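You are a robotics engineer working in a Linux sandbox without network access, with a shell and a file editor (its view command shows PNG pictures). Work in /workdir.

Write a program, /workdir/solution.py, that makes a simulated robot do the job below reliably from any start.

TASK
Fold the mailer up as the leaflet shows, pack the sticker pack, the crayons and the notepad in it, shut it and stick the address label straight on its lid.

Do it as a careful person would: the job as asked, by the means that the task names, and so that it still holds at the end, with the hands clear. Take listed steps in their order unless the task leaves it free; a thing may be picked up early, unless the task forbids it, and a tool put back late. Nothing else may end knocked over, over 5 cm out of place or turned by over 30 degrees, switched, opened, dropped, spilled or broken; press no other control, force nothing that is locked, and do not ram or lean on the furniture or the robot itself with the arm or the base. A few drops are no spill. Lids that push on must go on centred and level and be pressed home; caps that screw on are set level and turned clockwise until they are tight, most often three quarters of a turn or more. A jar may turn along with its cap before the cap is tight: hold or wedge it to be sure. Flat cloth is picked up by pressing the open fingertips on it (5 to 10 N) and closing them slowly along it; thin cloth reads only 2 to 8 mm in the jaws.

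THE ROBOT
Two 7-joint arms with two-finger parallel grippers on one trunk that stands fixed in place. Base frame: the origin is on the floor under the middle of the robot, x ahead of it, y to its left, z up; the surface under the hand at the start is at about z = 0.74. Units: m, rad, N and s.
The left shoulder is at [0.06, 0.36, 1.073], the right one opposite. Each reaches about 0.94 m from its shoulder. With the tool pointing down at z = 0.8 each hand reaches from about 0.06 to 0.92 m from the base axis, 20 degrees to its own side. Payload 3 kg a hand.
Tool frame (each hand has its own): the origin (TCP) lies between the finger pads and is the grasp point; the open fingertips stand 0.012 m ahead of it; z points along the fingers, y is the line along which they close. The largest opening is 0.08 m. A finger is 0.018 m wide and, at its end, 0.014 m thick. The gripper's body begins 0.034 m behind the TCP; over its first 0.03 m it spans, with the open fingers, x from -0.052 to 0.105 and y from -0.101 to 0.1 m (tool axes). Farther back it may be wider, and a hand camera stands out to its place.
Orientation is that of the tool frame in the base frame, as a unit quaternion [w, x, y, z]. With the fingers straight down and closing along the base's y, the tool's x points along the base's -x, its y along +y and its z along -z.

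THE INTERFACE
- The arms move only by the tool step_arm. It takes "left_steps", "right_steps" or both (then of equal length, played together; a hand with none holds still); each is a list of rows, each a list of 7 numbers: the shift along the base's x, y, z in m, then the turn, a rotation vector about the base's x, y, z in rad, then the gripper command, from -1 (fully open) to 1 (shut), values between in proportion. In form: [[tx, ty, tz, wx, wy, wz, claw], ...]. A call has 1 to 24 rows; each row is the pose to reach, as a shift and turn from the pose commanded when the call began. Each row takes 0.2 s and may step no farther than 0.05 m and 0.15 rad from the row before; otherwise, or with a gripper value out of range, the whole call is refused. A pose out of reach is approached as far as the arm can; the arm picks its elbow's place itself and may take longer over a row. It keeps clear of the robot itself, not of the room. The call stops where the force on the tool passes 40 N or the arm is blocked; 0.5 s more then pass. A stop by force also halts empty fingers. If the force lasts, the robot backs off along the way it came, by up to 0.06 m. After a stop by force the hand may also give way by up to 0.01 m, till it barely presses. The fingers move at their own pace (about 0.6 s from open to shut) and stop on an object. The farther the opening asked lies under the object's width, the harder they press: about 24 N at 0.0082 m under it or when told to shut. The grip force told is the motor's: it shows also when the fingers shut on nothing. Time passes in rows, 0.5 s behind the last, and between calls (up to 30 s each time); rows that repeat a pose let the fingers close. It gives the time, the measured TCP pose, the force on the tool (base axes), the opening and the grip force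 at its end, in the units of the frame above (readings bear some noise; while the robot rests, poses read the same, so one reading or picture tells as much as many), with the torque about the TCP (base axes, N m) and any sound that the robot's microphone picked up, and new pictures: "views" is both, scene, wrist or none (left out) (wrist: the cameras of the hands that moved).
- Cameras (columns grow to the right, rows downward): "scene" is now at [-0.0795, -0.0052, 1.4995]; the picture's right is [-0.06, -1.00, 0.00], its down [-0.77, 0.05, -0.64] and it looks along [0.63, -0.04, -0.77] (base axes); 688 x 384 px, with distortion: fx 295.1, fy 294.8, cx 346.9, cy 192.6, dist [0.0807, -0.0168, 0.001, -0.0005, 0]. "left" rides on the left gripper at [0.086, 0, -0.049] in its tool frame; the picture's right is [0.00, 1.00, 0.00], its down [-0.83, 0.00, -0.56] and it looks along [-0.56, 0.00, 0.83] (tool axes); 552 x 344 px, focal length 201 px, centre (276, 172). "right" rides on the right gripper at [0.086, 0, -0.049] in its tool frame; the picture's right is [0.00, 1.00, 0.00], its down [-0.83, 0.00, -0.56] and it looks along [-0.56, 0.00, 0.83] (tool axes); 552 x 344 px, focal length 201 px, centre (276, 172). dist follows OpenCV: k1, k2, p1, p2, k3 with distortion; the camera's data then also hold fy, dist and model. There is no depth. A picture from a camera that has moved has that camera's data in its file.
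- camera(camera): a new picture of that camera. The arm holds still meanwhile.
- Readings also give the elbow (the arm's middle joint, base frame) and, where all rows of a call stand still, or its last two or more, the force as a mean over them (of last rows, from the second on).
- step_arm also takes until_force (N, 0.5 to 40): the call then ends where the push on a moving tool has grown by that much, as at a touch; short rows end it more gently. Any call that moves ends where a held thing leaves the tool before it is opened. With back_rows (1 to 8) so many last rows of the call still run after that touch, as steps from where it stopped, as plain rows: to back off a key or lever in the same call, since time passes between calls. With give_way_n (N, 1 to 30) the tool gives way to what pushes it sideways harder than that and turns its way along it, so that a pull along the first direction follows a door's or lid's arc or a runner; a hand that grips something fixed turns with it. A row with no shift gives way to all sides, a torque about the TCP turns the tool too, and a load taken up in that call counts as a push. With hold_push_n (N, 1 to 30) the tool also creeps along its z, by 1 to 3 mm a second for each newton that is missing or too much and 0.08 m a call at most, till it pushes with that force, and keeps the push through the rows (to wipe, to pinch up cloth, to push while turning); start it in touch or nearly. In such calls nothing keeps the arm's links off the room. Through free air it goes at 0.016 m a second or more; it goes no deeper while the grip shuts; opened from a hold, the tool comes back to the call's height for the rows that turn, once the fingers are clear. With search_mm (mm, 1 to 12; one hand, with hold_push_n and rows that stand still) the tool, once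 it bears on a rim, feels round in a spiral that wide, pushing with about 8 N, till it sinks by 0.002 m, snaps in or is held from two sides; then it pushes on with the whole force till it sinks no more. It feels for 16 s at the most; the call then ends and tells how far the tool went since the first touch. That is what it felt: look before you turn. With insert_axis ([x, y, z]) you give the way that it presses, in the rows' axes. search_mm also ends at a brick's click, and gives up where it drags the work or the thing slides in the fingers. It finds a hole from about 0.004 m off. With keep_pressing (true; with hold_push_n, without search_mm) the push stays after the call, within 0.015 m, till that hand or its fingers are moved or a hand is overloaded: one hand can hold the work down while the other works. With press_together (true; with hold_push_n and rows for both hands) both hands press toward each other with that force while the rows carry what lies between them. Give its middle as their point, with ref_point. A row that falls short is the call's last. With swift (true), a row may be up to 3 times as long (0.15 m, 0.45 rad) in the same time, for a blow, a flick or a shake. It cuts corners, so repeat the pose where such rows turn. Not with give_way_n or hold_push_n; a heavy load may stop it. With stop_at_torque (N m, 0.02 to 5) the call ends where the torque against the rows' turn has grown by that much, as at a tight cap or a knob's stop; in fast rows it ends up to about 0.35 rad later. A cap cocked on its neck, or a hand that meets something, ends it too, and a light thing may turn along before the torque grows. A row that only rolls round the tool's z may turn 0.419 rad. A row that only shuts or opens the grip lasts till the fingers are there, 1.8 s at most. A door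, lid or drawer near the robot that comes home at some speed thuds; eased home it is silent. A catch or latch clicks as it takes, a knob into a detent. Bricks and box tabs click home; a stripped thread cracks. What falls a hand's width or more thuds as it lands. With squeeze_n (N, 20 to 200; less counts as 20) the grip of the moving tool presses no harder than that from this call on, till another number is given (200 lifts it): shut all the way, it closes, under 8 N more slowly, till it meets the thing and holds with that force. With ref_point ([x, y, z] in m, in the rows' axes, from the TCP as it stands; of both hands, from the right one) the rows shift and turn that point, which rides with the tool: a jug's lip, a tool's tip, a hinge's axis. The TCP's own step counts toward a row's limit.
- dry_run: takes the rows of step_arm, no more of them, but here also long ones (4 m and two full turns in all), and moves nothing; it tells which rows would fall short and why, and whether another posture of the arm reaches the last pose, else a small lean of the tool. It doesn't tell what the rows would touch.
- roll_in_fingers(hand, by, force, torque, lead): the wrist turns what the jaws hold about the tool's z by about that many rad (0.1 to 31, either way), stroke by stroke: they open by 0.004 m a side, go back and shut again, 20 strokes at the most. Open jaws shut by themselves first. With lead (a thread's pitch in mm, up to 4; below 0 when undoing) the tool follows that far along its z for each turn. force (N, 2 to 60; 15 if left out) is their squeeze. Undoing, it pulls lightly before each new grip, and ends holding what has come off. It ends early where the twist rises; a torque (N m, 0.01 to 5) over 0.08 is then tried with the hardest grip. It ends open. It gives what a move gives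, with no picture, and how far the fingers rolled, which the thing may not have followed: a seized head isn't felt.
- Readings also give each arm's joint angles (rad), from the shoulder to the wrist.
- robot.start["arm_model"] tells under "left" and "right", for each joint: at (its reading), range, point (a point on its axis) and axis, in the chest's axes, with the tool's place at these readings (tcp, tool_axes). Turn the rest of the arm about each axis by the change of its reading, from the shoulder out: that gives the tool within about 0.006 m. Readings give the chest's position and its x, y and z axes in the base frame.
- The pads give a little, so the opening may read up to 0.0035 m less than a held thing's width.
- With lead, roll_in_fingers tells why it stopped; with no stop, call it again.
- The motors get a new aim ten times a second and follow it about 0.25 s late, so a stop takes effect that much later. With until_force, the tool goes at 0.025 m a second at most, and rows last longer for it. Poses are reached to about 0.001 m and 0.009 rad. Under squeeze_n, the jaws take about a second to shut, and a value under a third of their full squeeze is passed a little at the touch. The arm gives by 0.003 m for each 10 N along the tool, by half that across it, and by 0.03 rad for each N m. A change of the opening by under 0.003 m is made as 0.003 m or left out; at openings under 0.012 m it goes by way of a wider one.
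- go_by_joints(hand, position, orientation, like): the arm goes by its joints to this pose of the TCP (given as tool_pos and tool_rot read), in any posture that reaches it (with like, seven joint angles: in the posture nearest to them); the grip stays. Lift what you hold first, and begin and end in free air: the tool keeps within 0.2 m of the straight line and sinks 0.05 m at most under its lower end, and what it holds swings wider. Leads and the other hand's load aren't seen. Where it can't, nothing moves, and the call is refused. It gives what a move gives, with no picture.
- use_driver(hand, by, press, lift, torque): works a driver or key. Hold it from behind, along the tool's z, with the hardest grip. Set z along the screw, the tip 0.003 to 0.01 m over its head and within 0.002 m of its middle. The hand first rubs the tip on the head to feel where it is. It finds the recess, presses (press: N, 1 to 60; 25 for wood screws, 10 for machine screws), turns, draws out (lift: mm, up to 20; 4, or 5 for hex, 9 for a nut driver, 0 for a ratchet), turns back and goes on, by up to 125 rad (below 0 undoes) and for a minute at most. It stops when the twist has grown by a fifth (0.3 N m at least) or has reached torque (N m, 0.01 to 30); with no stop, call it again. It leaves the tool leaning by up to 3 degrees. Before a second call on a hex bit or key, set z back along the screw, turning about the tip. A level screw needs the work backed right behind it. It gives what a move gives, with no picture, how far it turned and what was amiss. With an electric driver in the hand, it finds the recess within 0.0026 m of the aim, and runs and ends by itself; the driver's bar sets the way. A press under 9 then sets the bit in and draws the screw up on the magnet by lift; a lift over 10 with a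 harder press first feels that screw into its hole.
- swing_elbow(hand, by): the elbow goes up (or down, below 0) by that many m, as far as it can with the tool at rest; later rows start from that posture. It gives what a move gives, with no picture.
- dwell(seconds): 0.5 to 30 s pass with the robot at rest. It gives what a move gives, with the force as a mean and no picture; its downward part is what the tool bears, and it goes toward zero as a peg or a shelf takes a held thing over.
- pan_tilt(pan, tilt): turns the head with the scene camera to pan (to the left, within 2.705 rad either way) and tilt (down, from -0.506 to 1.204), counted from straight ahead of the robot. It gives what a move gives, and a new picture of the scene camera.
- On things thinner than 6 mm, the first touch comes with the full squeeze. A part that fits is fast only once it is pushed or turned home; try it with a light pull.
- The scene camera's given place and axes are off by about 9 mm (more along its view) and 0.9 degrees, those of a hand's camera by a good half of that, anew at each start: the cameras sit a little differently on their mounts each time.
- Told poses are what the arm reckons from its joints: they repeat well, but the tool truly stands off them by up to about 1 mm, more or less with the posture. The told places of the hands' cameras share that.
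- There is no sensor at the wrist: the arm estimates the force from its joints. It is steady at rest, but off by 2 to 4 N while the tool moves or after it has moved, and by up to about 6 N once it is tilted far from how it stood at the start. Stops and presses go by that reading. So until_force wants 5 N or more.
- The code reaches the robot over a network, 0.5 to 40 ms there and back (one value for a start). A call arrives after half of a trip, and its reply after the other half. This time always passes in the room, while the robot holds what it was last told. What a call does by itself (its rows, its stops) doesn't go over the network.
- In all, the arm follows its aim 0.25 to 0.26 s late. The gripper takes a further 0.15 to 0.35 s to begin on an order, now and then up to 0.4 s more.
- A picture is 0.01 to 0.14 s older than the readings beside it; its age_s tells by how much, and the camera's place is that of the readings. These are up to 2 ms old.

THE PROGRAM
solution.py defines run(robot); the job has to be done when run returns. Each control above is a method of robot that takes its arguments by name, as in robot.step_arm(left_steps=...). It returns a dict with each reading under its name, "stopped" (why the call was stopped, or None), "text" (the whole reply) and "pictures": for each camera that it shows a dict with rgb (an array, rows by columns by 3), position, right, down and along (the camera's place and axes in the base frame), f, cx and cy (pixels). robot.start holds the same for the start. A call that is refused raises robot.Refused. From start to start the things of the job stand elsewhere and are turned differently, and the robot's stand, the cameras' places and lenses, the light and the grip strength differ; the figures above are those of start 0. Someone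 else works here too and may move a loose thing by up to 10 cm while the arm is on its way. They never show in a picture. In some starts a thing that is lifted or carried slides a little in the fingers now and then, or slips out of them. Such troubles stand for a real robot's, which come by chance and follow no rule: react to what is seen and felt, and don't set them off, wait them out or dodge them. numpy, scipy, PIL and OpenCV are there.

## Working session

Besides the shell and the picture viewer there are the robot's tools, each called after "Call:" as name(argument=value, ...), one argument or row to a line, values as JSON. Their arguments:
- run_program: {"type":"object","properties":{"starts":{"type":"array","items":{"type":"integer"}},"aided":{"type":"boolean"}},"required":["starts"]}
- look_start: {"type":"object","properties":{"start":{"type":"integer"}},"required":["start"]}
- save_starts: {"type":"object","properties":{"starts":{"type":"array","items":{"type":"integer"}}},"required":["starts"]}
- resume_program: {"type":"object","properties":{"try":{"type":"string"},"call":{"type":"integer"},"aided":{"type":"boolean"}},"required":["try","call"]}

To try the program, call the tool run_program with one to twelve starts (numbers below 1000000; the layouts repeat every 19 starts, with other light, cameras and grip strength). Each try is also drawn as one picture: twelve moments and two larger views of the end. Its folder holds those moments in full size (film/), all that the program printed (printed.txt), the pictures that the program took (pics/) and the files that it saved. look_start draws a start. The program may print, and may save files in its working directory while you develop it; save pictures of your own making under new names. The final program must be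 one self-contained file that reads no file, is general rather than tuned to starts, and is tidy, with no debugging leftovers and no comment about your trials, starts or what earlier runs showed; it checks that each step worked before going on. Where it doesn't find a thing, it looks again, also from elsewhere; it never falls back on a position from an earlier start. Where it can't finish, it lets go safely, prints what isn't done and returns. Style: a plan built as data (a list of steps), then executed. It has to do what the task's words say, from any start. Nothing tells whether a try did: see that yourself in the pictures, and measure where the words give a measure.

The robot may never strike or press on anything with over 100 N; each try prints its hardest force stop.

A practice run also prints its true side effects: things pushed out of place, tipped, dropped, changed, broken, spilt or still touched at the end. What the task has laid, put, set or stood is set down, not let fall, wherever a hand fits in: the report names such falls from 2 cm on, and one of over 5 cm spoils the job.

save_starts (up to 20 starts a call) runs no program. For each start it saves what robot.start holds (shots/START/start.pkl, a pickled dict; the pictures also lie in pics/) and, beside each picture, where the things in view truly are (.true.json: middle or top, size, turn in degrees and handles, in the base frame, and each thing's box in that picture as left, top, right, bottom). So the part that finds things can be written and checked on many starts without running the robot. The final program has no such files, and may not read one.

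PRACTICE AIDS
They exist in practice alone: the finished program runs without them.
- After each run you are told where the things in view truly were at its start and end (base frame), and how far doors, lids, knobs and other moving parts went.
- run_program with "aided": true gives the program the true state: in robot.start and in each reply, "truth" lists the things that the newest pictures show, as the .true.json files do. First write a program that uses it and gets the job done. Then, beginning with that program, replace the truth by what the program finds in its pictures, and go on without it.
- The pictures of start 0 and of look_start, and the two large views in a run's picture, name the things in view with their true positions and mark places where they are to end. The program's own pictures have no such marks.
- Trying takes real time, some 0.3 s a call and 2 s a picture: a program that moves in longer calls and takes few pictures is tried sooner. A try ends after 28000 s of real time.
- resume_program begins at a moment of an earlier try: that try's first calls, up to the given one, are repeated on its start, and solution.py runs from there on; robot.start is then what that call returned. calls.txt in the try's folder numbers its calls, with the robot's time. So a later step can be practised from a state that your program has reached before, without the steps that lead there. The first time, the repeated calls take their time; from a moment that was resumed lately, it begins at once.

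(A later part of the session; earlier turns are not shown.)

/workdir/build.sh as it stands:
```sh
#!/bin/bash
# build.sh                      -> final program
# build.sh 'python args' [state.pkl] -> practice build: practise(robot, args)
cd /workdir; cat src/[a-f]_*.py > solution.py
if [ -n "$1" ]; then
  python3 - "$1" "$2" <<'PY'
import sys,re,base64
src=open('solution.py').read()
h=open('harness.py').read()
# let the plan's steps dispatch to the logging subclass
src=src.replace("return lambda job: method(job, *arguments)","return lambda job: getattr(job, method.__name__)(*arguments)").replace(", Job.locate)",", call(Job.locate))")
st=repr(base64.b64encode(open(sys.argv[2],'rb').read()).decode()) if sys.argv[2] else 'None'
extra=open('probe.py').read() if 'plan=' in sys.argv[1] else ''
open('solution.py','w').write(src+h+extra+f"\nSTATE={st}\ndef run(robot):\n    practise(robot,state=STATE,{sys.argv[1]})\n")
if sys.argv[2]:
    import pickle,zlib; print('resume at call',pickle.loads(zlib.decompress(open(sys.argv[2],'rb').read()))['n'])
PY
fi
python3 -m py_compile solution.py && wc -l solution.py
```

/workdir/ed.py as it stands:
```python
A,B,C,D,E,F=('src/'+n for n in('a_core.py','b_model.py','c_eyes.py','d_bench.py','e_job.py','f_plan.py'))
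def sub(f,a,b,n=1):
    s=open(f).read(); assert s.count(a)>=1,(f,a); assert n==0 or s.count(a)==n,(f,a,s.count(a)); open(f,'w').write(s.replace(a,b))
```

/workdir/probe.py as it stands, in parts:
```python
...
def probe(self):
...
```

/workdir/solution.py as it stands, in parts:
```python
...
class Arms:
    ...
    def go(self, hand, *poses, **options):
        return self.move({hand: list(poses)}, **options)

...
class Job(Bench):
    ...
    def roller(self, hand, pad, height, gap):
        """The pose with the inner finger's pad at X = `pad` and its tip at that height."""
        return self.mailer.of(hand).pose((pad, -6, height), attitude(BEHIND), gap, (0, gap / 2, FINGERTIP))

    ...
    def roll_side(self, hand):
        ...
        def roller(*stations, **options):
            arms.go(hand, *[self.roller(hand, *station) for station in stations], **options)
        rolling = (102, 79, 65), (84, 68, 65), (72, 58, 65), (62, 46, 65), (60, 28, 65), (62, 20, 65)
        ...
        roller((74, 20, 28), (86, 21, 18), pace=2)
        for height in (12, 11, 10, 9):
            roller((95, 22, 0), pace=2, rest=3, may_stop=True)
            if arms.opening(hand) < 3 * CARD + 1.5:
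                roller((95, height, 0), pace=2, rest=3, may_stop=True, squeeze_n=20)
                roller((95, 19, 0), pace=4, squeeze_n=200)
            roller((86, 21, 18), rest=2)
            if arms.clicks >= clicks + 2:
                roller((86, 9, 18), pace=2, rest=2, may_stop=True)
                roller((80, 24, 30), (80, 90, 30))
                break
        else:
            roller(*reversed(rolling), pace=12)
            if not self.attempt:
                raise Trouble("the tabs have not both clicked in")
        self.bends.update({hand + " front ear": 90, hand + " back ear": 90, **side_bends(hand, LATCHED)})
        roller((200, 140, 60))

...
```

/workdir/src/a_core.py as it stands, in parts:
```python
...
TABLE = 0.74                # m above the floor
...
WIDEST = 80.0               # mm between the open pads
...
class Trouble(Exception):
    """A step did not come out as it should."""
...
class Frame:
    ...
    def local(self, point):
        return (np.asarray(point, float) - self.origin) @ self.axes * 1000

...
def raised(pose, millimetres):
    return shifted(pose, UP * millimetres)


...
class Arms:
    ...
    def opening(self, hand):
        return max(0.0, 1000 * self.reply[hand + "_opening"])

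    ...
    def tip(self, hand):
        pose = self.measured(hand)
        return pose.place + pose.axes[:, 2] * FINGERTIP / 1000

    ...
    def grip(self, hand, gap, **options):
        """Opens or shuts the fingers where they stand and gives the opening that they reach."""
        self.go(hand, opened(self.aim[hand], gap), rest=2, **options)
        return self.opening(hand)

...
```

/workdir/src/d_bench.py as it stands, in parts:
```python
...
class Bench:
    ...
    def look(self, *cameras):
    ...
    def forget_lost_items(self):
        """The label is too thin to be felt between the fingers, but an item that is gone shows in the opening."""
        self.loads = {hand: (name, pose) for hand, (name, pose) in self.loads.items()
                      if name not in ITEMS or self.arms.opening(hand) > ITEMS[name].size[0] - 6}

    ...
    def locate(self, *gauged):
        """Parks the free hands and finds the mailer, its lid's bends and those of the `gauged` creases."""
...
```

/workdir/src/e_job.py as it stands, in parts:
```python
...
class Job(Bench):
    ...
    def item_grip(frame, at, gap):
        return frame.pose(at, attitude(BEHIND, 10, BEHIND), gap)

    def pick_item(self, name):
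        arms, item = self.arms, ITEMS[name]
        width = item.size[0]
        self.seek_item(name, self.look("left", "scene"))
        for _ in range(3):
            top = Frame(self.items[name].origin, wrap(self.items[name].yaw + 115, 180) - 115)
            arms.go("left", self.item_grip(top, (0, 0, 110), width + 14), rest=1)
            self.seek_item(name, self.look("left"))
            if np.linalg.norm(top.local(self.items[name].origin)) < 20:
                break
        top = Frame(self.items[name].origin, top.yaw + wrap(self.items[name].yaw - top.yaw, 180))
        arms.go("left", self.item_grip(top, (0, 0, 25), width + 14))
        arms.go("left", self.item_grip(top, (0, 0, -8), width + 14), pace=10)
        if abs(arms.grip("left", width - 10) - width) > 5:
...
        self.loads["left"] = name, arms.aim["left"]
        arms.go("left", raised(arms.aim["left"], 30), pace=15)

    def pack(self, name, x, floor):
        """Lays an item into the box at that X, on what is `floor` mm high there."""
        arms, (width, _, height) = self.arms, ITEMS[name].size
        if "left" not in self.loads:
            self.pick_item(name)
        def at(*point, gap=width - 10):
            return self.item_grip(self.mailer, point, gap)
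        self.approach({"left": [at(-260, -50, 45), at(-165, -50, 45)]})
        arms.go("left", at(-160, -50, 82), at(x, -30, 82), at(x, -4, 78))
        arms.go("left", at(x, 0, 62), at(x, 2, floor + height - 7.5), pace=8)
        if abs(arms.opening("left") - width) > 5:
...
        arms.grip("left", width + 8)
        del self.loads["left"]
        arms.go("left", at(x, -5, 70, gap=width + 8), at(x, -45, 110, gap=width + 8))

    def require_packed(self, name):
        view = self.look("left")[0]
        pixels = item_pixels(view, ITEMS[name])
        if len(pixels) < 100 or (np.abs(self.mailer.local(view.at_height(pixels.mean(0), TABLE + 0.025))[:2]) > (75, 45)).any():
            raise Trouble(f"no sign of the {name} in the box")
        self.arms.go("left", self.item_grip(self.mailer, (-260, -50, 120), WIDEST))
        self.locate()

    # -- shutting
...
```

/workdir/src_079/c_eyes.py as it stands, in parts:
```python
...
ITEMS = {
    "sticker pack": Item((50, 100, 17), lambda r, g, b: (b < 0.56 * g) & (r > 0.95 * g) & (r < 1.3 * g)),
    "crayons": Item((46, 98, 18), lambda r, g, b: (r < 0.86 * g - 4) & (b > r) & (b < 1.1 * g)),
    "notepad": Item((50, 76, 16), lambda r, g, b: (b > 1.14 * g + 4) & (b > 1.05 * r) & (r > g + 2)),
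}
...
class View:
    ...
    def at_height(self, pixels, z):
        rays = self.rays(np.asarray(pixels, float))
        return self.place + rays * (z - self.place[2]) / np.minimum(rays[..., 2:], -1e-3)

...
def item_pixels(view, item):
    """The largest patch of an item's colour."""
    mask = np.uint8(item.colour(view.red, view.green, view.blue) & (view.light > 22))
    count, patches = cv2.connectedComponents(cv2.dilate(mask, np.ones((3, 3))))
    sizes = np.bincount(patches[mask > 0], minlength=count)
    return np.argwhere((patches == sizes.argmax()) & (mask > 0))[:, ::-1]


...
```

```bash
cd /workdir && python3 - <<'EOF'
s=open('solution.py').read()
a="            arms.go(hand, *[self.roller(hand, *station) for station in stations], **options)"
assert a in s
s=s.replace(a,"            for station in stations: arms.go(hand, self.roller(hand, *station), **options)")
open('solution.py','w').write(s)
EOF
```

```text
(no output)
```

Call:
resume_program(
  try="079_start86",
  call=204,
  aided=true,
)

```text
start 86: the program ran to its end; ended at 452 s after 227 calls; force stops 0; side effects: mailer front is still touched; picture: runs/082_start86/film.png
truly, at the start (base frame, m): mailer middle [0.515, -0.077, 0.741], turned -82.0 degrees; sticker pack middle [0.506, 0.29, 0.752], turned -164.0 degrees; mailer inside top [0.519, -0.076, 0.743], turned -82.0 degrees; crayons middle [0.528, 0.214, 0.753], turned -162.0 degrees; notepad middle [0.484, 0.368, 0.752], turned -166.0 degrees; address label middle [0.578, -0.478, 0.815], turned -67.0 degrees; order tray middle [0.507, 0.289, 0.745], turned -164.0 degrees; mailer right outer wall middle [0.533, -0.203, 0.741], turned to -0.0 degrees (shut 90.0, open 0.0); mailer right wall top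 middle [0.538, -0.235, 0.741], turned to 0.0 degrees (shut 90.0, open 0.0); mailer right front ear middle [0.446, -0.209, 0.741], turned to -0.0 degrees (shut 90.0, open 0.0); mailer right inner wall middle [0.542, -0.266, 0.741], turned to 0.0 degrees (shut 90.0, open 0.0); mailer right back ear middle [0.618, -0.184, 0.741], turned to 0.0 degrees (shut 90.0, open 0.0); mailer left inner wall middle [0.487, 0.113, 0.741], turned to 0.0 degrees (shut 90.0, open 0.0); mailer front wall middle [0.428, -0.089, 0.741], turned to 0.0 degrees (shut 90.0, open 0.0); mailer back wall middle [0.602, -0.064, 0.741], turned to -0.0 degrees (shut 90.0, open 0.0); mailer left wall top middle [0.492, 0.081, 0.741], turned to 0.0 degrees (shut 90.0, open 0.0)
truly, at the end (base frame, m): mailer middle [0.474, -0.013, 0.742], turned -90.0 degrees; sticker pack middle [0.506, 0.29, 0.752], turned -164.0 degrees; mailer inside top [0.478, -0.013, 0.743], turned -90.0 degrees; crayons middle [0.528, 0.214, 0.753], turned -162.0 degrees; notepad middle [0.484, 0.368, 0.752], turned -166.0 degrees; address label middle [0.578, -0.478, 0.815], turned -67.0 degrees; mailer left wall top middle [0.474, 0.082, 0.8], turned to 83.3 degrees (shut 90.0, open 0.0); mailer left inner wall middle [0.474, 0.078, 0.772], turned to 96.0 degrees (shut 90.0, open 0.0); mailer left outer wall middle [0.474, 0.086, 0.771], turned to 89.5 degrees (shut 90.0, open 0.0); mailer front wall middle [0.415, -0.013, 0.77], turned to 90.0 degrees (shut 90.0, open 0.0); mailer back wall middle [0.533, -0.013, 0.771], turned to 89.3 degrees (shut 90.0, open 0.0); mailer lid middle [0.527, -0.013, 0.857], turned to 6.9 degrees (shut 90.0, open 0.0); mailer right front ear middle [0.441, -0.108, 0.769], turned to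 89.5 degrees (shut 90.0, open 0.0); mailer right inner wall middle [0.474, -0.104, 0.771], turned to 90.5 degrees (shut 90.0, open 0.0); mailer right wall top middle [0.474, -0.108, 0.8], turned to 88.8 degrees (shut 90.0, open 0.0); mailer right outer wall middle [0.474, -0.112, 0.771], turned to 89.5 degrees (shut 90.0, open 0.0)
truly, parts that move: mailer right outer wall turns from 90 (shut) to 0 (open) degrees: -0 at the start, -0 to 90.4 on the way, 89.5 at the end; mailer right wall top turns from 90 (shut) to 0 (open) degrees: 0 at the start, 0 to 99.3 on the way, 88.8 at the end; mailer right front ear turns from 90 (shut) to 0 (open) degrees: -0 at the start, -0 to 150.7 on the way, 89.5 at the end; mailer right inner wall turns from 90 (shut) to 0 (open) degrees: 0 at the start, -0.1 to 106.7 on the way, 90.5 at the end; mailer right back ear turns from 90 (shut) to 0 (open) degrees: 0 at the start, -1.1 to 157.7 on the way, 89.5 at the end; mailer left inner wall turns from 90 (shut) to 0 (open) degrees: 0 at the start, 0 to 109.2 on the way, 96 at the end; mailer front wall turns from 90 (shut) to 0 (open) degrees: 0 at the start, -5.6 to 134 on the way, 90 at the end; mailer back wall turns from 90 (shut) to 0 (open) degrees: -0 at the start, -2.4 to 141.1 on the way, 89.3 at the end
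```

```bash
cd /workdir && d=$(ls -d runs/082*); echo $d; grep -v '^      q' $d/full.txt | grep -A1 'roller' | grep -v '^--' | cut -c1-200 | sed 's/ | [lr] [-0-9,]* F [-0-9,]* o2.7 g2[0-9]//'
```

```text
runs/082_start86
225 t=347 roller:1227 l -201,48,167 F 0,0,-1 o15.2  
      # 228 M[2,1,1 y0.4 t0] BW=84 FW=90 RBE=83 RFE=79
229 t=348 roller:1227 l -230,-7,150 F 1,1,1 o30.0  
      # 232 M[2,1,1 y0.4 t0] BW=84 FW=90 L=10 RBE=83 RFE=79
233 t=349 roller:1227 l -224,-6,68 F 1,-0,2 o30.0  
      # 236 M[2,1,2 y0.4 t0] BW=84 FW=90 LFE=85 LOW=36 RBE=83 RFE=79
237 t=351 roller:1227 l -180,-6,80 F -3,-0,4 o29.6  
      # 240 M[5,1,1 y-0.6 t0] bw~85 FW=90 LBE=83 LFE=85 LIWn=20 LOW=36 LWT=27 RBE=83 RFE=79
241 t=354 roller:1227 l -140,-6,84 F -1,0,2 o30.0  
      # 244 M[4,1,1 y-0.6 t0] BW=82 FW=90 LBE=86 LFE=88 LIWn=12 LOW=71 LWT=23 RBE=83 RFE=79
245 t=355 roller:1227 l -134,-6,80 F -2,-0,4 o64.7  
      # 248 M[4,1,1 y-0.6 t0] BW=82 FW=90 LFE=89 LIWn=11 LOW=88 LWT=23 RBE=83 RFE=79
249 t=356 roller:1227 l -119,-6,67 F -4,-0,3 o64.4  
      # 252 M[4,1,1 y-0.6 t0] BW=82 FW=90 LFE=90 LIWn=16 LOW=90 LWT=60 RBE=83 RFE=79
253 t=357 roller:1227 l -104,-6,60 F -3,1,7 o64.4  
      # 256 M[4,1,1 y-0.6 t0] BW=83 FW=90 LFE=90 LIWn=25 LOW=90 LWT=72 RBE=83 RFE=79
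257 t=359 roller:1227 l -94,-6,47 F -1,0,5 o65.1  
      # 260 M[4,1,1 y-0.6 t0] BW=84 FW=90 LFE=90 LIWn=33 LOW=90 LWT=85 RBE=83 RFE=79
261 t=360 roller:1227 l -92,-7,28 F 0,0,3 o65.1  
      # 264 M[3,1,1 y-0.6 t0] BW=84 FW=90 LFE=90 LIWn=48 LOW=90 LWT=90 RBE=83 RFE=79
265 t=361 roller:1227 l -94,-7,21 F 1,-1,2 o65.1  
      # 268 M[3,1,1 y-0.6 t0] BW=85 FW=90 LFE=90 LIWn=55 LOW=90 LWT=92 RBE=83 RFE=79
269 t=362 roller:1227 l -88,-6,20 F 1,1,3 o28.9  
      # 272 M[2,0,1 y0.4 t0] BW=85 FW=90 LFE=90 LIWn=64 LOW=89 LWT=94 L=10 RBE=83 RFE=79
273 t=364 roller:1227 l -92,-7,21 F 5,-1,3 o18.7 g10  
      # 276 M[-1,-0,2 y0.4 t0] BW=85 FW=90 LFE=90 LIWn=84 LOW=89 LWT=83 L=10 RBE=83 RFE=79
277 t=365 roller:1227 l -95,-6,22 F 3,-1,4 o9.0 g27  
      # 280 M[1,1,1 y0.4 t0] BW=85 FW=90 LFE=90 LIWn=109 LOW=90 LWT=71 L=10 RBE=83 RFE=79
281 t=367 roller:1227 l -95,-6,19 F -3,-4,22 o9.4 g17  heard: click, click
      # 284 M[1,1,1 y0.4 t0] BW=87 FW=90 LFE=90 LIWn=100 LOW=90 LWT=81 RBE=83 RFE=79
285 t=369 roller:1227 l -95,-6,19 F 1,0,6 o9.4 g27  
      # 288 M[1,1,1 y0.4 t0] BW=87 FW=90 LFE=90 LIWn=99 LOW=90 LWT=81 RBE=83 RFE=79
289 t=370 roller:1227 l -95,-6,20 F 1,-0,2 o18.3  
      # 292 M[1,1,2 y0.4 t0] BW=88 FW=90 LFE=90 LIWn=98 LOW=90 LWT=81 RBE=83 RFE=79
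293 t=372 roller:1227 l -94,-5,15 F -2,-1,14 o18.3  
      # 296 M[1,1,1 y0.4 t0] BW=88 FW=90 LFE=90 LIWn=96 LOW=90 LWT=83 RBE=83 RFE=79
297 t=373 roller:1227 l -95,-6,24 F 1,1,-0 o30.0  
      # 300 M[1,1,2 y0.4 t0] BW=88 FW=90 LFE=90 LIWn=96 LOW=90 LWT=83 RBE=83 RFE=79
301 t=374 roller:1227 l -96,-7,90 F 1,0,-0 o30.0  
      # 304 M[1,1,2 y0.4 t0] bw~88 FW=90 LFE=90 LIWn=96 LOW=90 LWT=83 L=9 RBE=83 RFE=79
305 t=376 roller:1227 l -230,-6,140 F 0,-2,0 o60.1  
      # 308 M[1,1,2 y0.4 t0] BW=88 FW=90 LFE=90 LIWn=96 LWT=83 L=9 RBE=83 RFE=79
344 t=421 roller:1227 l -79,-58,36 F -1,0,14 o2.7 g27 | r 181,-17,113 F -2,-0,-1 o54.2  
      # 347 M[2,1,2 y-0.0 t0] bw~88 FW=90 LBE=90 LIWn=96 LOW=90 LWT=83 RBE=84 RFE=86 ROW=41
348 t=422 roller:1227 l -79,-58,36 F -1,1,14 o2.7 g27 | r 230,-5,150 F -1,-2,-2 o30.0  
      # 351 M[2,1,2 y-0.0 t0] BW=88 FW=90 LBE=90 LIWn=96 LOW=90 LWT=83 L=8
352 t=423 roller:1227 l -79,-58,36 F 1,1,16 o2.7 g27 | r 225,-6,68 F 1,-0,-0 o30.0  
      # 355 M[2,1,2 y-0.0 t0] BW=88 FW=90 LBE=90 LIWn=96 LOW=90 LWT=83 RBE=84 RFE=86 ROW=40
356 t=425 roller:1227 l -80,-58,36 F -1,1,15 o2.7 g27 | r 180,-6,80 F 3,-2,4 o29.6  
      # 359 M[2,1,1 y-0.0 t0] BW=88 FW=90 LIWn=96 LOW=90 LWT=83 RBE=83 RFE=85 RIWn=25 ROW=35 RWT=31
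360 t=427 roller:1227 l -80,-58,36 F -2,0,18 o2.7 g27 | r 140,-6,85 F 1,-0,1 o30.0  
      # 363 M[2,1,2 y-0.0 t0] bw~88 FW=90 LIWn=96 LOW=90 LWT=83 RBE=88 RFE=88 RIWn=13 ROW=74 RWT=19
364 t=428 roller:1227 l -80,-58,36 F -1,1,14 o2.7 g26 | r 134,-6,80 F 1,-1,2 o64.7  
      # 367 M[2,1,2 y-0.0 t0] bw~88 FW=90 LIWn=96 LOW=90 LWT=83 RBE=90 RFE=90 RIWn=13 ROW=90 RWT=22
368 t=430 roller:1227 l -80,-58,36 F -1,2,11 o2.7 g27 | r 118,-6,69 F 4,0,3 o64.7  
      # 371 M[1,1,2 y-0.0 t0] bw~88 FW=90 LBE=90 LIWn=96 LOW=90 LWT=83 RBE=90 RFE=90 RIWn=18 ROW=90 RWT=60
372 t=431 roller:1227 l -80,-58,36 F -1,2,13 o2.7 g26 | r 105,-6,59 F 2,-1,3 o64.7  
      # 375 M[1,1,1 y-0.0 t0] bw~88 FW=90 LBE=90 LIWn=96 LOW=90 LWT=83 RBE=90 RFE=90 RIWn=18 ROW=90 RWT=81
376 t=433 roller:1227 l -80,-58,36 F -2,0,18 o2.7 g28 | r 94,-6,47 F -0,-0,1 o65.1  
      # 379 M[1,1,2 y-0.0 t0] bw~88 FW=90 LBE=90 LIWn=96 LOW=90 LWT=83 RBE=90 RFE=90 RIWn=17 ROW=90 RWT=97
380 t=434 roller:1227 l -80,-58,36 F -3,-0,18 o2.7 g27 | r 92,-6,29 F -1,1,3 o65.5  
      # 383 M[1,1,2 y-0.0 t0] BW=88 FW=90 LBE=90 LIWn=96 LOW=90 LWT=83 L=8 RBE=90 RFE=90 RIWn=34 ROW=90 RWT=99
384 t=435 roller:1227 l -80,-58,36 F -2,0,15 o2.7 g27 | r 94,-6,21 F -2,-1,2 o65.1  
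      # 387 M[1,1,2 y-0.0 t0] BW=88 FW=90 LBE=90 LIWn=96 LOW=90 LWT=83 L=8 RFE=90 RIWn=43 ROW=90 RWT=99
388 t=436 roller:1227 l -80,-58,36 F -0,2,12 o2.7 g27 | r 88,-6,21 F -0,-0,0 o28.1  
      # 391 M[2,1,2 y-0.0 t0] BW=88 FW=90 LBE=90 LIWn=96 LOW=90 LWT=83 L=8 RFE=90 RIWn=56 ROW=90 RWT=99
392 t=438 roller:1227 l -78,-58,36 F 4,-0,14 o2.7 g27 | r 93,-6,22 F -5,-0,-1 o20.7 g10  
      # 395 M[4,1,2 y-0.0 t0] BW=88 FW=90 LBE=90 LIWn=96 LOW=90 LWT=83 L=8 RFE=90 RIWn=74 ROW=89 RWT=90
396 t=439 roller:1227 l -79,-58,36 F 1,-0,14 o2.7 g27 | r 97,-6,23 F 4,-2,4 o9.0 g27  
      # 399 M[2,1,2 y-0.0 t0] BW=88 FW=90 LBE=90 LIWn=96 LOW=90 LWT=83 L=8 RBE=90 RFE=90 RIWn=107 ROW=90 RWT=73
400 t=441 roller:1227 l -80,-58,36 F 2,1,11 o2.7 g28 | r 96,-5,20 F 8,-3,19 o9.4 g17  heard: click, click
      # 403 M[2,1,1 y-0.0 t0] BW=89 FW=90 LIWn=96 LOW=90 LWT=83 L=8 RBE=90 RFE=90 RIWn=98 ROW=90 RWT=82
404 t=443 roller:1227 l -80,-58,36 F 1,0,13 o2.7 g27 | r 96,-5,20 F 5,1,3 o9.4 g27  
      # 407 M[2,1,1 y-0.0 t0] BW=89 FW=90 LIWn=96 LOW=90 LWT=83 L=8 RBE=90 RFE=90 RIWn=98 ROW=90 RWT=82
408 t=444 roller:1227 l -80,-58,36 F -0,0,14 o2.7 g26 | r 94,-6,21 F -0,-1,0 o18.3  
      # 411 M[2,1,2 y-0.0 t0] BW=89 FW=90 LBE=90 LIWn=96 LOW=90 LWT=83 L=8 RBE=90 RFE=90 RIWn=97 ROW=90 RWT=82
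412 t=446 roller:1227 l -80,-58,36 F -1,-0,17 o2.7 g27 | r 93,-6,15 F -1,-4,13 o18.3  
      # 415 M[2,1,1 y-0.0 t0] BW=89 FW=90 LBE=90 LIWn=96 LOW=90 LWT=83 L=8 RBE=90 RFE=90 RIWn=90 ROW=90 RWT=89
416 t=447 roller:1227 l -80,-58,36 F 0,-0,16 o2.7 g26 | r 95,-6,24 F -0,-0,-1 o30.4  
      # 419 M[2,1,2 y-0.0 t0] BW=89 FW=90 LBE=90 LIWn=96 LOW=90 LWT=83 L=8 RBE=90 RFE=90 RIWn=90 ROW=90 RWT=89
420 t=448 roller:1227 l -80,-58,36 F 0,-0,16 o2.7 g27 | r 95,-6,90 F -0,1,-0 o30.4  
      # 423 M[2,1,2 y-0.0 t0] bw~89 FW=90 LBE=90 LIWn=96 LOW=90 LWT=83 L=7 RBE=90 RFE=90 RIWn=90 ROW=90 RWT=89
424 t=450 roller:1227 l -80,-58,36 F 1,1,12 o2.7 g27 | r 230,-6,140 F -1,-0,0 o60.5  
      # 427 M[2,1,2 y-0.0 t0] BW=89 FW=90 LIWn=96 LOW=90 LWT=83 L=7 RFE=90 ROW=90 RWT=89
```

```bash
cd /workdir && ./build.sh "first=6,last=6,soft=False,tries=3,watch={'probe':['scene','left']}" runs/079_start86/state06.pkl && python3 - <<'EOF'
s=open('solution.py').read()
a="""                roller((86, 9, 18), pace=2, rest=2, may_stop=True)
                roller((80, 24, 30), (80, 90, 30))
"""
assert a in s
s=s.replace(a,"""                def probe(*stations,**o):
                    for st in stations: arms.go(hand, self.roller(hand,*st),**o)
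                probe((86, 9, 18),(86, 7, 18),(86, 5, 18),(86,21,18), pace=2, rest=2, may_stop=True)
                probe((82, 21, 26),(82, 7, 26),(82,21,26), pace=2, rest=2, may_stop=True)
                roller((80, 24, 30), (80, 90, 30))
                probe((81,70,0),(81,56,0),(81,70,0), pace=2, rest=2, may_stop=True)
""")
open('solution.py','w').write(s)
EOF
```

```text
resume at call 204
1730 solution.py
```

Call:
resume_program(
  try="079_start86",
  call=204,
  aided=true,
)

```text
start 86: the program ran to its end; ended at 391 s after 65 calls; force stops 0; side effects: mailer front is still touched; picture: runs/083_start86/film.png
truly, at the start (base frame, m): mailer middle [0.515, -0.077, 0.741], turned -82.0 degrees; sticker pack middle [0.506, 0.29, 0.752], turned -164.0 degrees; mailer inside top [0.519, -0.076, 0.743], turned -82.0 degrees; crayons middle [0.528, 0.214, 0.753], turned -162.0 degrees; notepad middle [0.484, 0.368, 0.752], turned -166.0 degrees; address label middle [0.578, -0.478, 0.815], turned -67.0 degrees; order tray middle [0.507, 0.289, 0.745], turned -164.0 degrees; mailer right outer wall middle [0.533, -0.203, 0.741], turned to -0.0 degrees (shut 90.0, open 0.0); mailer right wall top middle [0.538, -0.235, 0.741], turned to 0.0 degrees (shut 90.0, open 0.0); mailer right front ear middle [0.446, -0.209, 0.741], turned to -0.0 degrees (shut 90.0, open 0.0); mailer right inner wall middle [0.542, -0.266, 0.741], turned to 0.0 degrees (shut 90.0, open 0.0); mailer right back ear middle [0.618, -0.184, 0.741], turned to 0.0 degrees (shut 90.0, open 0.0); mailer left inner wall middle [0.487, 0.113, 0.741], turned to 0.0 degrees (shut 90.0, open 0.0); mailer front wall middle [0.428, -0.089, 0.741], turned to 0.0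 degrees (shut 90.0, open 0.0); mailer back wall middle [0.602, -0.064, 0.741], turned to -0.0 degrees (shut 90.0, open 0.0); mailer left wall top middle [0.492, 0.081, 0.741], turned to 0.0 degrees (shut 90.0, open 0.0)
truly, at the end (base frame, m): mailer middle [0.474, -0.092, 0.742], turned -81.0 degrees; sticker pack middle [0.506, 0.29, 0.752], turned -164.0 degrees; mailer inside top [0.478, -0.091, 0.743], turned -81.0 degrees; crayons middle [0.528, 0.214, 0.753], turned -162.0 degrees; notepad middle [0.484, 0.368, 0.752], turned -166.0 degrees; address label middle [0.578, -0.478, 0.815], turned -67.0 degrees; mailer right front ear middle [0.458, -0.196, 0.769], turned to 78.8 degrees (shut 90.0, open 0.0); mailer front wall middle [0.416, -0.101, 0.77], turned to 89.9 degrees (shut 90.0, open 0.0); mailer right outer wall middle [0.495, -0.218, 0.742], turned to 0.3 degrees (shut 90.0, open 0.0); mailer right back ear middle [0.524, -0.183, 0.77], turned to 82.7 degrees (shut 90.0, open 0.0); mailer right lid wing middle [0.546, -0.19, 0.858], turned to -1.2 degrees (shut 90.0, open 0.0); mailer back wall middle [0.534, -0.082, 0.771], turned to 88.0 degrees (shut 90.0, open 0.0); mailer lid middle [0.528, -0.083, 0.857], turned to 8.8 degrees (shut 90.0, open 0.0); mailer left wall top middle [0.459, 0.002, 0.8], turned to 88.4 degrees (shut 90.0, open 0.0); mailer left outer wall middle [0.458, 0.005, 0.771], turned to 89.5 degrees (shut 90.0, open 0.0); mailer tuck flap middle [0.518, -0.085, 0.939], turned to 0.7 degrees (shut 90.0, open 0.0)
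truly, parts that move: mailer right outer wall turns from 90 (shut) to 0 (open) degrees: -0 at the start, -0 to 0.3 on the way, 0.3 at the end; mailer right wall top turns from 90 (shut) to 0 (open) degrees: 0 at the start, 0 to 0 on the way, 0 at the end; mailer right front ear turns from 90 (shut) to 0 (open) degrees: -0 at the start, -0 to 78.9 on the way, 78.8 at the end; mailer right inner wall turns from 90 (shut) to 0 (open) degrees: 0 at the start, 0 to 0 on the way, 0 at the end; mailer right back ear turns from 90 (shut) to 0 (open) degrees: 0 at the start, 0 to 82.8 on the way, 82.7 at the end; mailer left inner wall turns from 90 (shut) to 0 (open) degrees: 0 at the start, 0 to 105.3 on the way, 90.9 at the end; mailer front wall turns from 90 (shut) to 0 (open) degrees: 0 at the start, 0 to 90.2 on the way, 89.9 at the end; mailer back wall turns from 90 (shut) to 0 (open) degrees: -0 at the start, -0 to 92.3 on the way, 88 at the end
```

```bash
cd /workdir && d=$(ls -d runs/083*); echo $d; grep -v '^      q' $d/full.txt | grep -A1 'probe' | grep -v '^--' | cut -c1-200
```

```text
runs/083_start86
234 t=365 probe:1247 l -93,-5,15 F -1,-6,14 o18.3 | r 66,-58,38 F -4,0,8 o2.7 g27  
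      # 236 M[1,2,1 y-0.5 t0] BW=88 FW=90 LBE=90 LFE=90 LIWn=97 LOW=90 LWT=82 RBE=83 RFE=79
237 t=366 probe:1247 l -93,-5,14 F -1,-4,16 o18.3 | r 66,-58,38 F -4,0,8 o2.7 g27  
      # 239 M[1,2,1 y-0.5 t0] BW=88 FW=90 LFE=90 LIWn=92 LOW=90 LWT=88 RBE=83 RFE=79
240 t=368 probe:1247 l -93,-5,14 F -3,-5,20 o18.3 | r 66,-58,38 F -4,0,8 o2.7 g27  
      # 242 M[1,2,1 y-0.5 t0] BW=88 FW=90 LFE=90 LIWn=91 LOW=90 LWT=88 RBE=83 RFE=79
243 t=370 probe:1247 l -95,-6,21 F 1,0,0 o18.3 | r 66,-58,38 F -2,0,7 o2.7 g27  
      # 245 M[1,2,2 y-0.5 t0] BW=88 FW=90 LFE=90 LIWn=91 LOW=90 LWT=88 RBE=83 RFE=79
246 t=372 probe:1247 l -95,-6,21 F 1,0,0 o26.1 | r 66,-58,38 F -2,-1,7 o2.7 g27  
      # 248 M[1,2,2 y-0.5 t0] BW=88 FW=90 LFE=90 LIWn=91 LOW=90 LWT=88 RBE=83 RFE=79
249 t=374 probe:1247 l -93,-5,14 F -3,-1,16 o26.1 | r 66,-58,38 F -3,0,8 o2.7 g26  
      # 251 M[1,2,1 y-0.5 t0] BW=88 FW=90 LFE=90 LIWn=91 LOW=90 LWT=88 RBE=83 RFE=79
252 t=376 probe:1247 l -95,-5,21 F -0,-0,1 o26.1 | r 66,-58,38 F -3,-0,8 o2.7 g27  
      # 254 M[1,2,2 y-0.5 t0] BW=88 FW=90 LFE=90 LIWn=91 LOW=90 LWT=88 RBE=83 RFE=79
256 t=381 probe:1247 l -81,-6,70 F -1,-0,1 o0.0 g18 | r 66,-58,38 F -2,-1,9 o2.7 g27  
      # 258 M[2,2,2 y-0.5 t0] bw~88 FW=90 LFE=90 LIWn=91 LOW=90 LWT=88 L=9 RBE=83 RFE=79
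259 t=383 probe:1247 l -80,-6,60 F -1,-0,9 o0.0 g19 | r 66,-58,38 F -3,-0,8 o2.7 g27  
      # 261 M[2,2,1 y-0.5 t0] bw~88 FW=90 LFE=90 LIWn=91 LOW=90 LWT=88 L=9 RBE=83 RFE=79
262 t=386 probe:1247 l -81,-6,70 F 0,1,1 o0.0 g19 | r 66,-58,38 F -3,-1,10 o2.7 g28  
      # 264 M[2,2,2 y-0.5 t0] bw~88 FW=90 LFE=90 LIWn=91 LOW=90 LWT=88 L=9 RBE=83 RFE=79
```

```bash
cd /workdir && python3 - <<'EOF'
exec(open('ed.py').read())
sub(E,"roller((86, 9, 18), pace=2, rest=2, may_stop=True)","roller((86, 5, 18), pace=2, rest=3, may_stop=True)       # the palm seats the wall's top")
sub(E,'''        if abs(arms.grip("left", width - 10) - width) > 5:
            raise Trouble(f"the fingers did not close on the {name}")
        self.loads["left"] = name, arms.aim["left"]
        arms.go("left", raised(arms.aim["left"], 30), pace=15)
''','''        if abs(arms.grip("left", width - 10) - width) > 5:
            raise Trouble(f"the fingers did not close on the {name}")
        self.loads["left"] = name, arms.aim["left"]
        arms.go("left", raised(arms.aim["left"], 30), pace=15)
        self.require_held(name)

    def require_held(self, name):
        self.forget_lost_items()
        if "left" not in self.loads:
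            raise Trouble(f"the fingers have lost the {name}")
''')
sub(E,'''        if "left" not in self.loads:
            self.pick_item(name)
''','''        if "left" not in self.loads:
            if self.attempt and self.seen_in_box(name):
                return
            self.pick_item(name)
''')
sub(E,'''at(-165, -50, 45)]})
''','''at(-165, -50, 45)]})
        self.require_held(name)
''')
sub(E,'''        if abs(arms.opening("left") - width) > 5:
            raise Trouble(f"the fingers have lost the {name}")
        arms.grip("left", width + 8)
''','''        self.require_held(name)
        arms.grip("left", width + 8)
''')
sub(E,'''    def require_packed(self, name):
        view = self.look("left")[0]
        pixels = item_pixels(view, ITEMS[name])
        if len(pixels) < 100 or (np.abs(self.mailer.local(view.at_height(pixels.mean(0), TABLE + 0.025))[:2]) > (75, 45)).any():
            raise Trouble(f"no sign of the {name} in the box")
        self.arms.go("left", self.item_grip(self.mailer, (-260, -50, 120), WIDEST))
        self.locate()
''','''    def seen_in_box(self, name):
        """Looks into the box from above and parks the hand again."""
        above, beside = (self.item_grip(self.mailer, at, WIDEST) for at in ((0, -45, 110), (-260, -50, 120)))
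        self.arms.go("left", *[beside] * bool(self.mailer.local(self.arms.tip("left"))[0] < -150), above, rest=1)
        view = self.look("left")[0]
        self.arms.go("left", beside)
        self.locate()
        pixels = item_pixels(view, ITEMS[name])
        return len(pixels) > 100 and (np.abs(self.mailer.local(view.at_height(pixels.mean(0), TABLE + 0.025))[:2]) < (75, 45)).all()

    def require_packed(self, name):
        if not self.seen_in_box(name):
            raise Trouble(f"no sign of the {name} in the box")
''')
EOF
grep -n 'def forget_lost_items' -A4 src/d_bench.py; sed -n '/def pick_item/,/# -- shutting/p' src/e_job.py
```

```text
56:    def forget_lost_items(self):
57-        """The label is too thin to be felt between the fingers, but an item that is gone shows in the opening."""
58-        self.loads = {hand: (name, pose) for hand, (name, pose) in self.loads.items()
59-                      if name not in ITEMS or self.arms.opening(hand) > ITEMS[name].size[0] - 6}
60-
    def pick_item(self, name):
        arms, item = self.arms, ITEMS[name]
        width = item.size[0]
        self.seek_item(name, self.look("left", "scene"))
        for _ in range(3):
            top = Frame(self.items[name].origin, wrap(self.items[name].yaw + 115, 180) - 115)
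            arms.go("left", self.item_grip(top, (0, 0, 110), width + 14), rest=1)
            self.seek_item(name, self.look("left"))
            if np.linalg.norm(top.local(self.items[name].origin)) < 20:
                break
        top = Frame(self.items[name].origin, top.yaw + wrap(self.items[name].yaw - top.yaw, 180))
        arms.go("left", self.item_grip(top, (0, 0, 25), width + 14))
        arms.go("left", self.item_grip(top, (0, 0, -8), width + 14), pace=10)
        if abs(arms.grip("left", width - 10) - width) > 5:
            raise Trouble(f"the fingers did not close on the {name}")
        self.loads["left"] = name, arms.aim["left"]
        arms.go("left", raised(arms.aim["left"], 30), pace=15)
        self.require_held(name)

    def require_held(self, name):
        self.forget_lost_items()
        if "left" not in self.loads:
            raise Trouble(f"the fingers have lost the {name}")

    def pack(self, name, x, floor):
        """Lays an item into the box at that X, on what is `floor` mm high there."""
        arms, (width, _, height) = self.arms, ITEMS[name].size
        if "left" not in self.loads:
            if self.attempt and self.seen_in_box(name):
                return
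            self.pick_item(name)
        def at(*point, gap=width - 10):
            return self.item_grip(self.mailer, point, gap)
        self.approach({"left": [at(-260, -50, 45), at(-165, -50, 45)]})
        self.require_held(name)
        arms.go("left", at(-160, -50, 82), at(x, -30, 82), at(x, -4, 78))
        arms.go("left", at(x, 0, 62), at(x, 2, floor + height - 7.5), pace=8)
        self.require_held(name)
        arms.grip("left", width + 8)
        del self.loads["left"]
        arms.go("left", at(x, -5, 70, gap=width + 8), at(x, -45, 110, gap=width + 8))

    def seen_in_box(self, name):
        """Looks into the box from above and parks the hand again."""
        above, beside = (self.item_grip(self.mailer, at, WIDEST) for at in ((0, -45, 110), (-260, -50, 120)))
        self.arms.go("left", *[beside] * bool(self.mailer.local(self.arms.tip("left"))[0] < -150), above, rest=1)
        view = self.look("left")[0]
        self.arms.go("left", beside)
        self.locate()
        pixels = item_pixels(view, ITEMS[name])
        return len(pixels) > 100 and (np.abs(self.mailer.local(view.at_height(pixels.mean(0), TABLE + 0.025))[:2]) < (75, 45)).all()

    def require_packed(self, name):
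        if not self.seen_in_box(name):
            raise Trouble(f"no sign of the {name} in the box")

    # -- shutting
```

```bash
cd /workdir && python3 - <<'EOF'
exec(open('ed.py').read())
s=open(E).read()
a=s.index('    def seen_in_box'); b=s.index('    def require_packed')
s=s[:a]+'''    def seen_in_box(self, name):
        """Looks into the box from above and parks the hand again."""
        self.arms.go("left", self.item_grip(self.mailer, (0, -45, 110), WIDEST), rest=1)
        view = self.look("left")[0]
        places = self.mailer.local(view.at_height(item_pixels(view, ITEMS[name]), TABLE + 0.025))
        self.arms.go("left", self.item_grip(self.mailer, (-260, -50, 120), WIDEST))
        self.locate()
        return len(places) > 100 and (np.abs(places.mean(0)[:2]) < (75, 45)).all()

'''+s[b:]
open(E,'w').write(s)
EOF
./build.sh "soft=False,tries=3" && python3 - <<'EOF'
import numpy as np,runpy
m=runpy.run_path('/workdir/solution.py')
pic=dict(rgb=np.zeros((344,552,3),np.uint8),position=[.5,0,1],right=[0,-1,0],down=[-1,0,0],along=[0,0,-1],f=201,cx=276,cy=172)
v=m['View']('left',pic,np.zeros(6),np.ones(3))
px=m['item_pixels'](v,m['ITEMS']['crayons']); print(px.shape, m['Frame']((.5,0,.74),-90).local(v.at_height(px,.765)).shape)
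EOF
```

```text
1743 solution.py
(0, 2) (0, 3)
```

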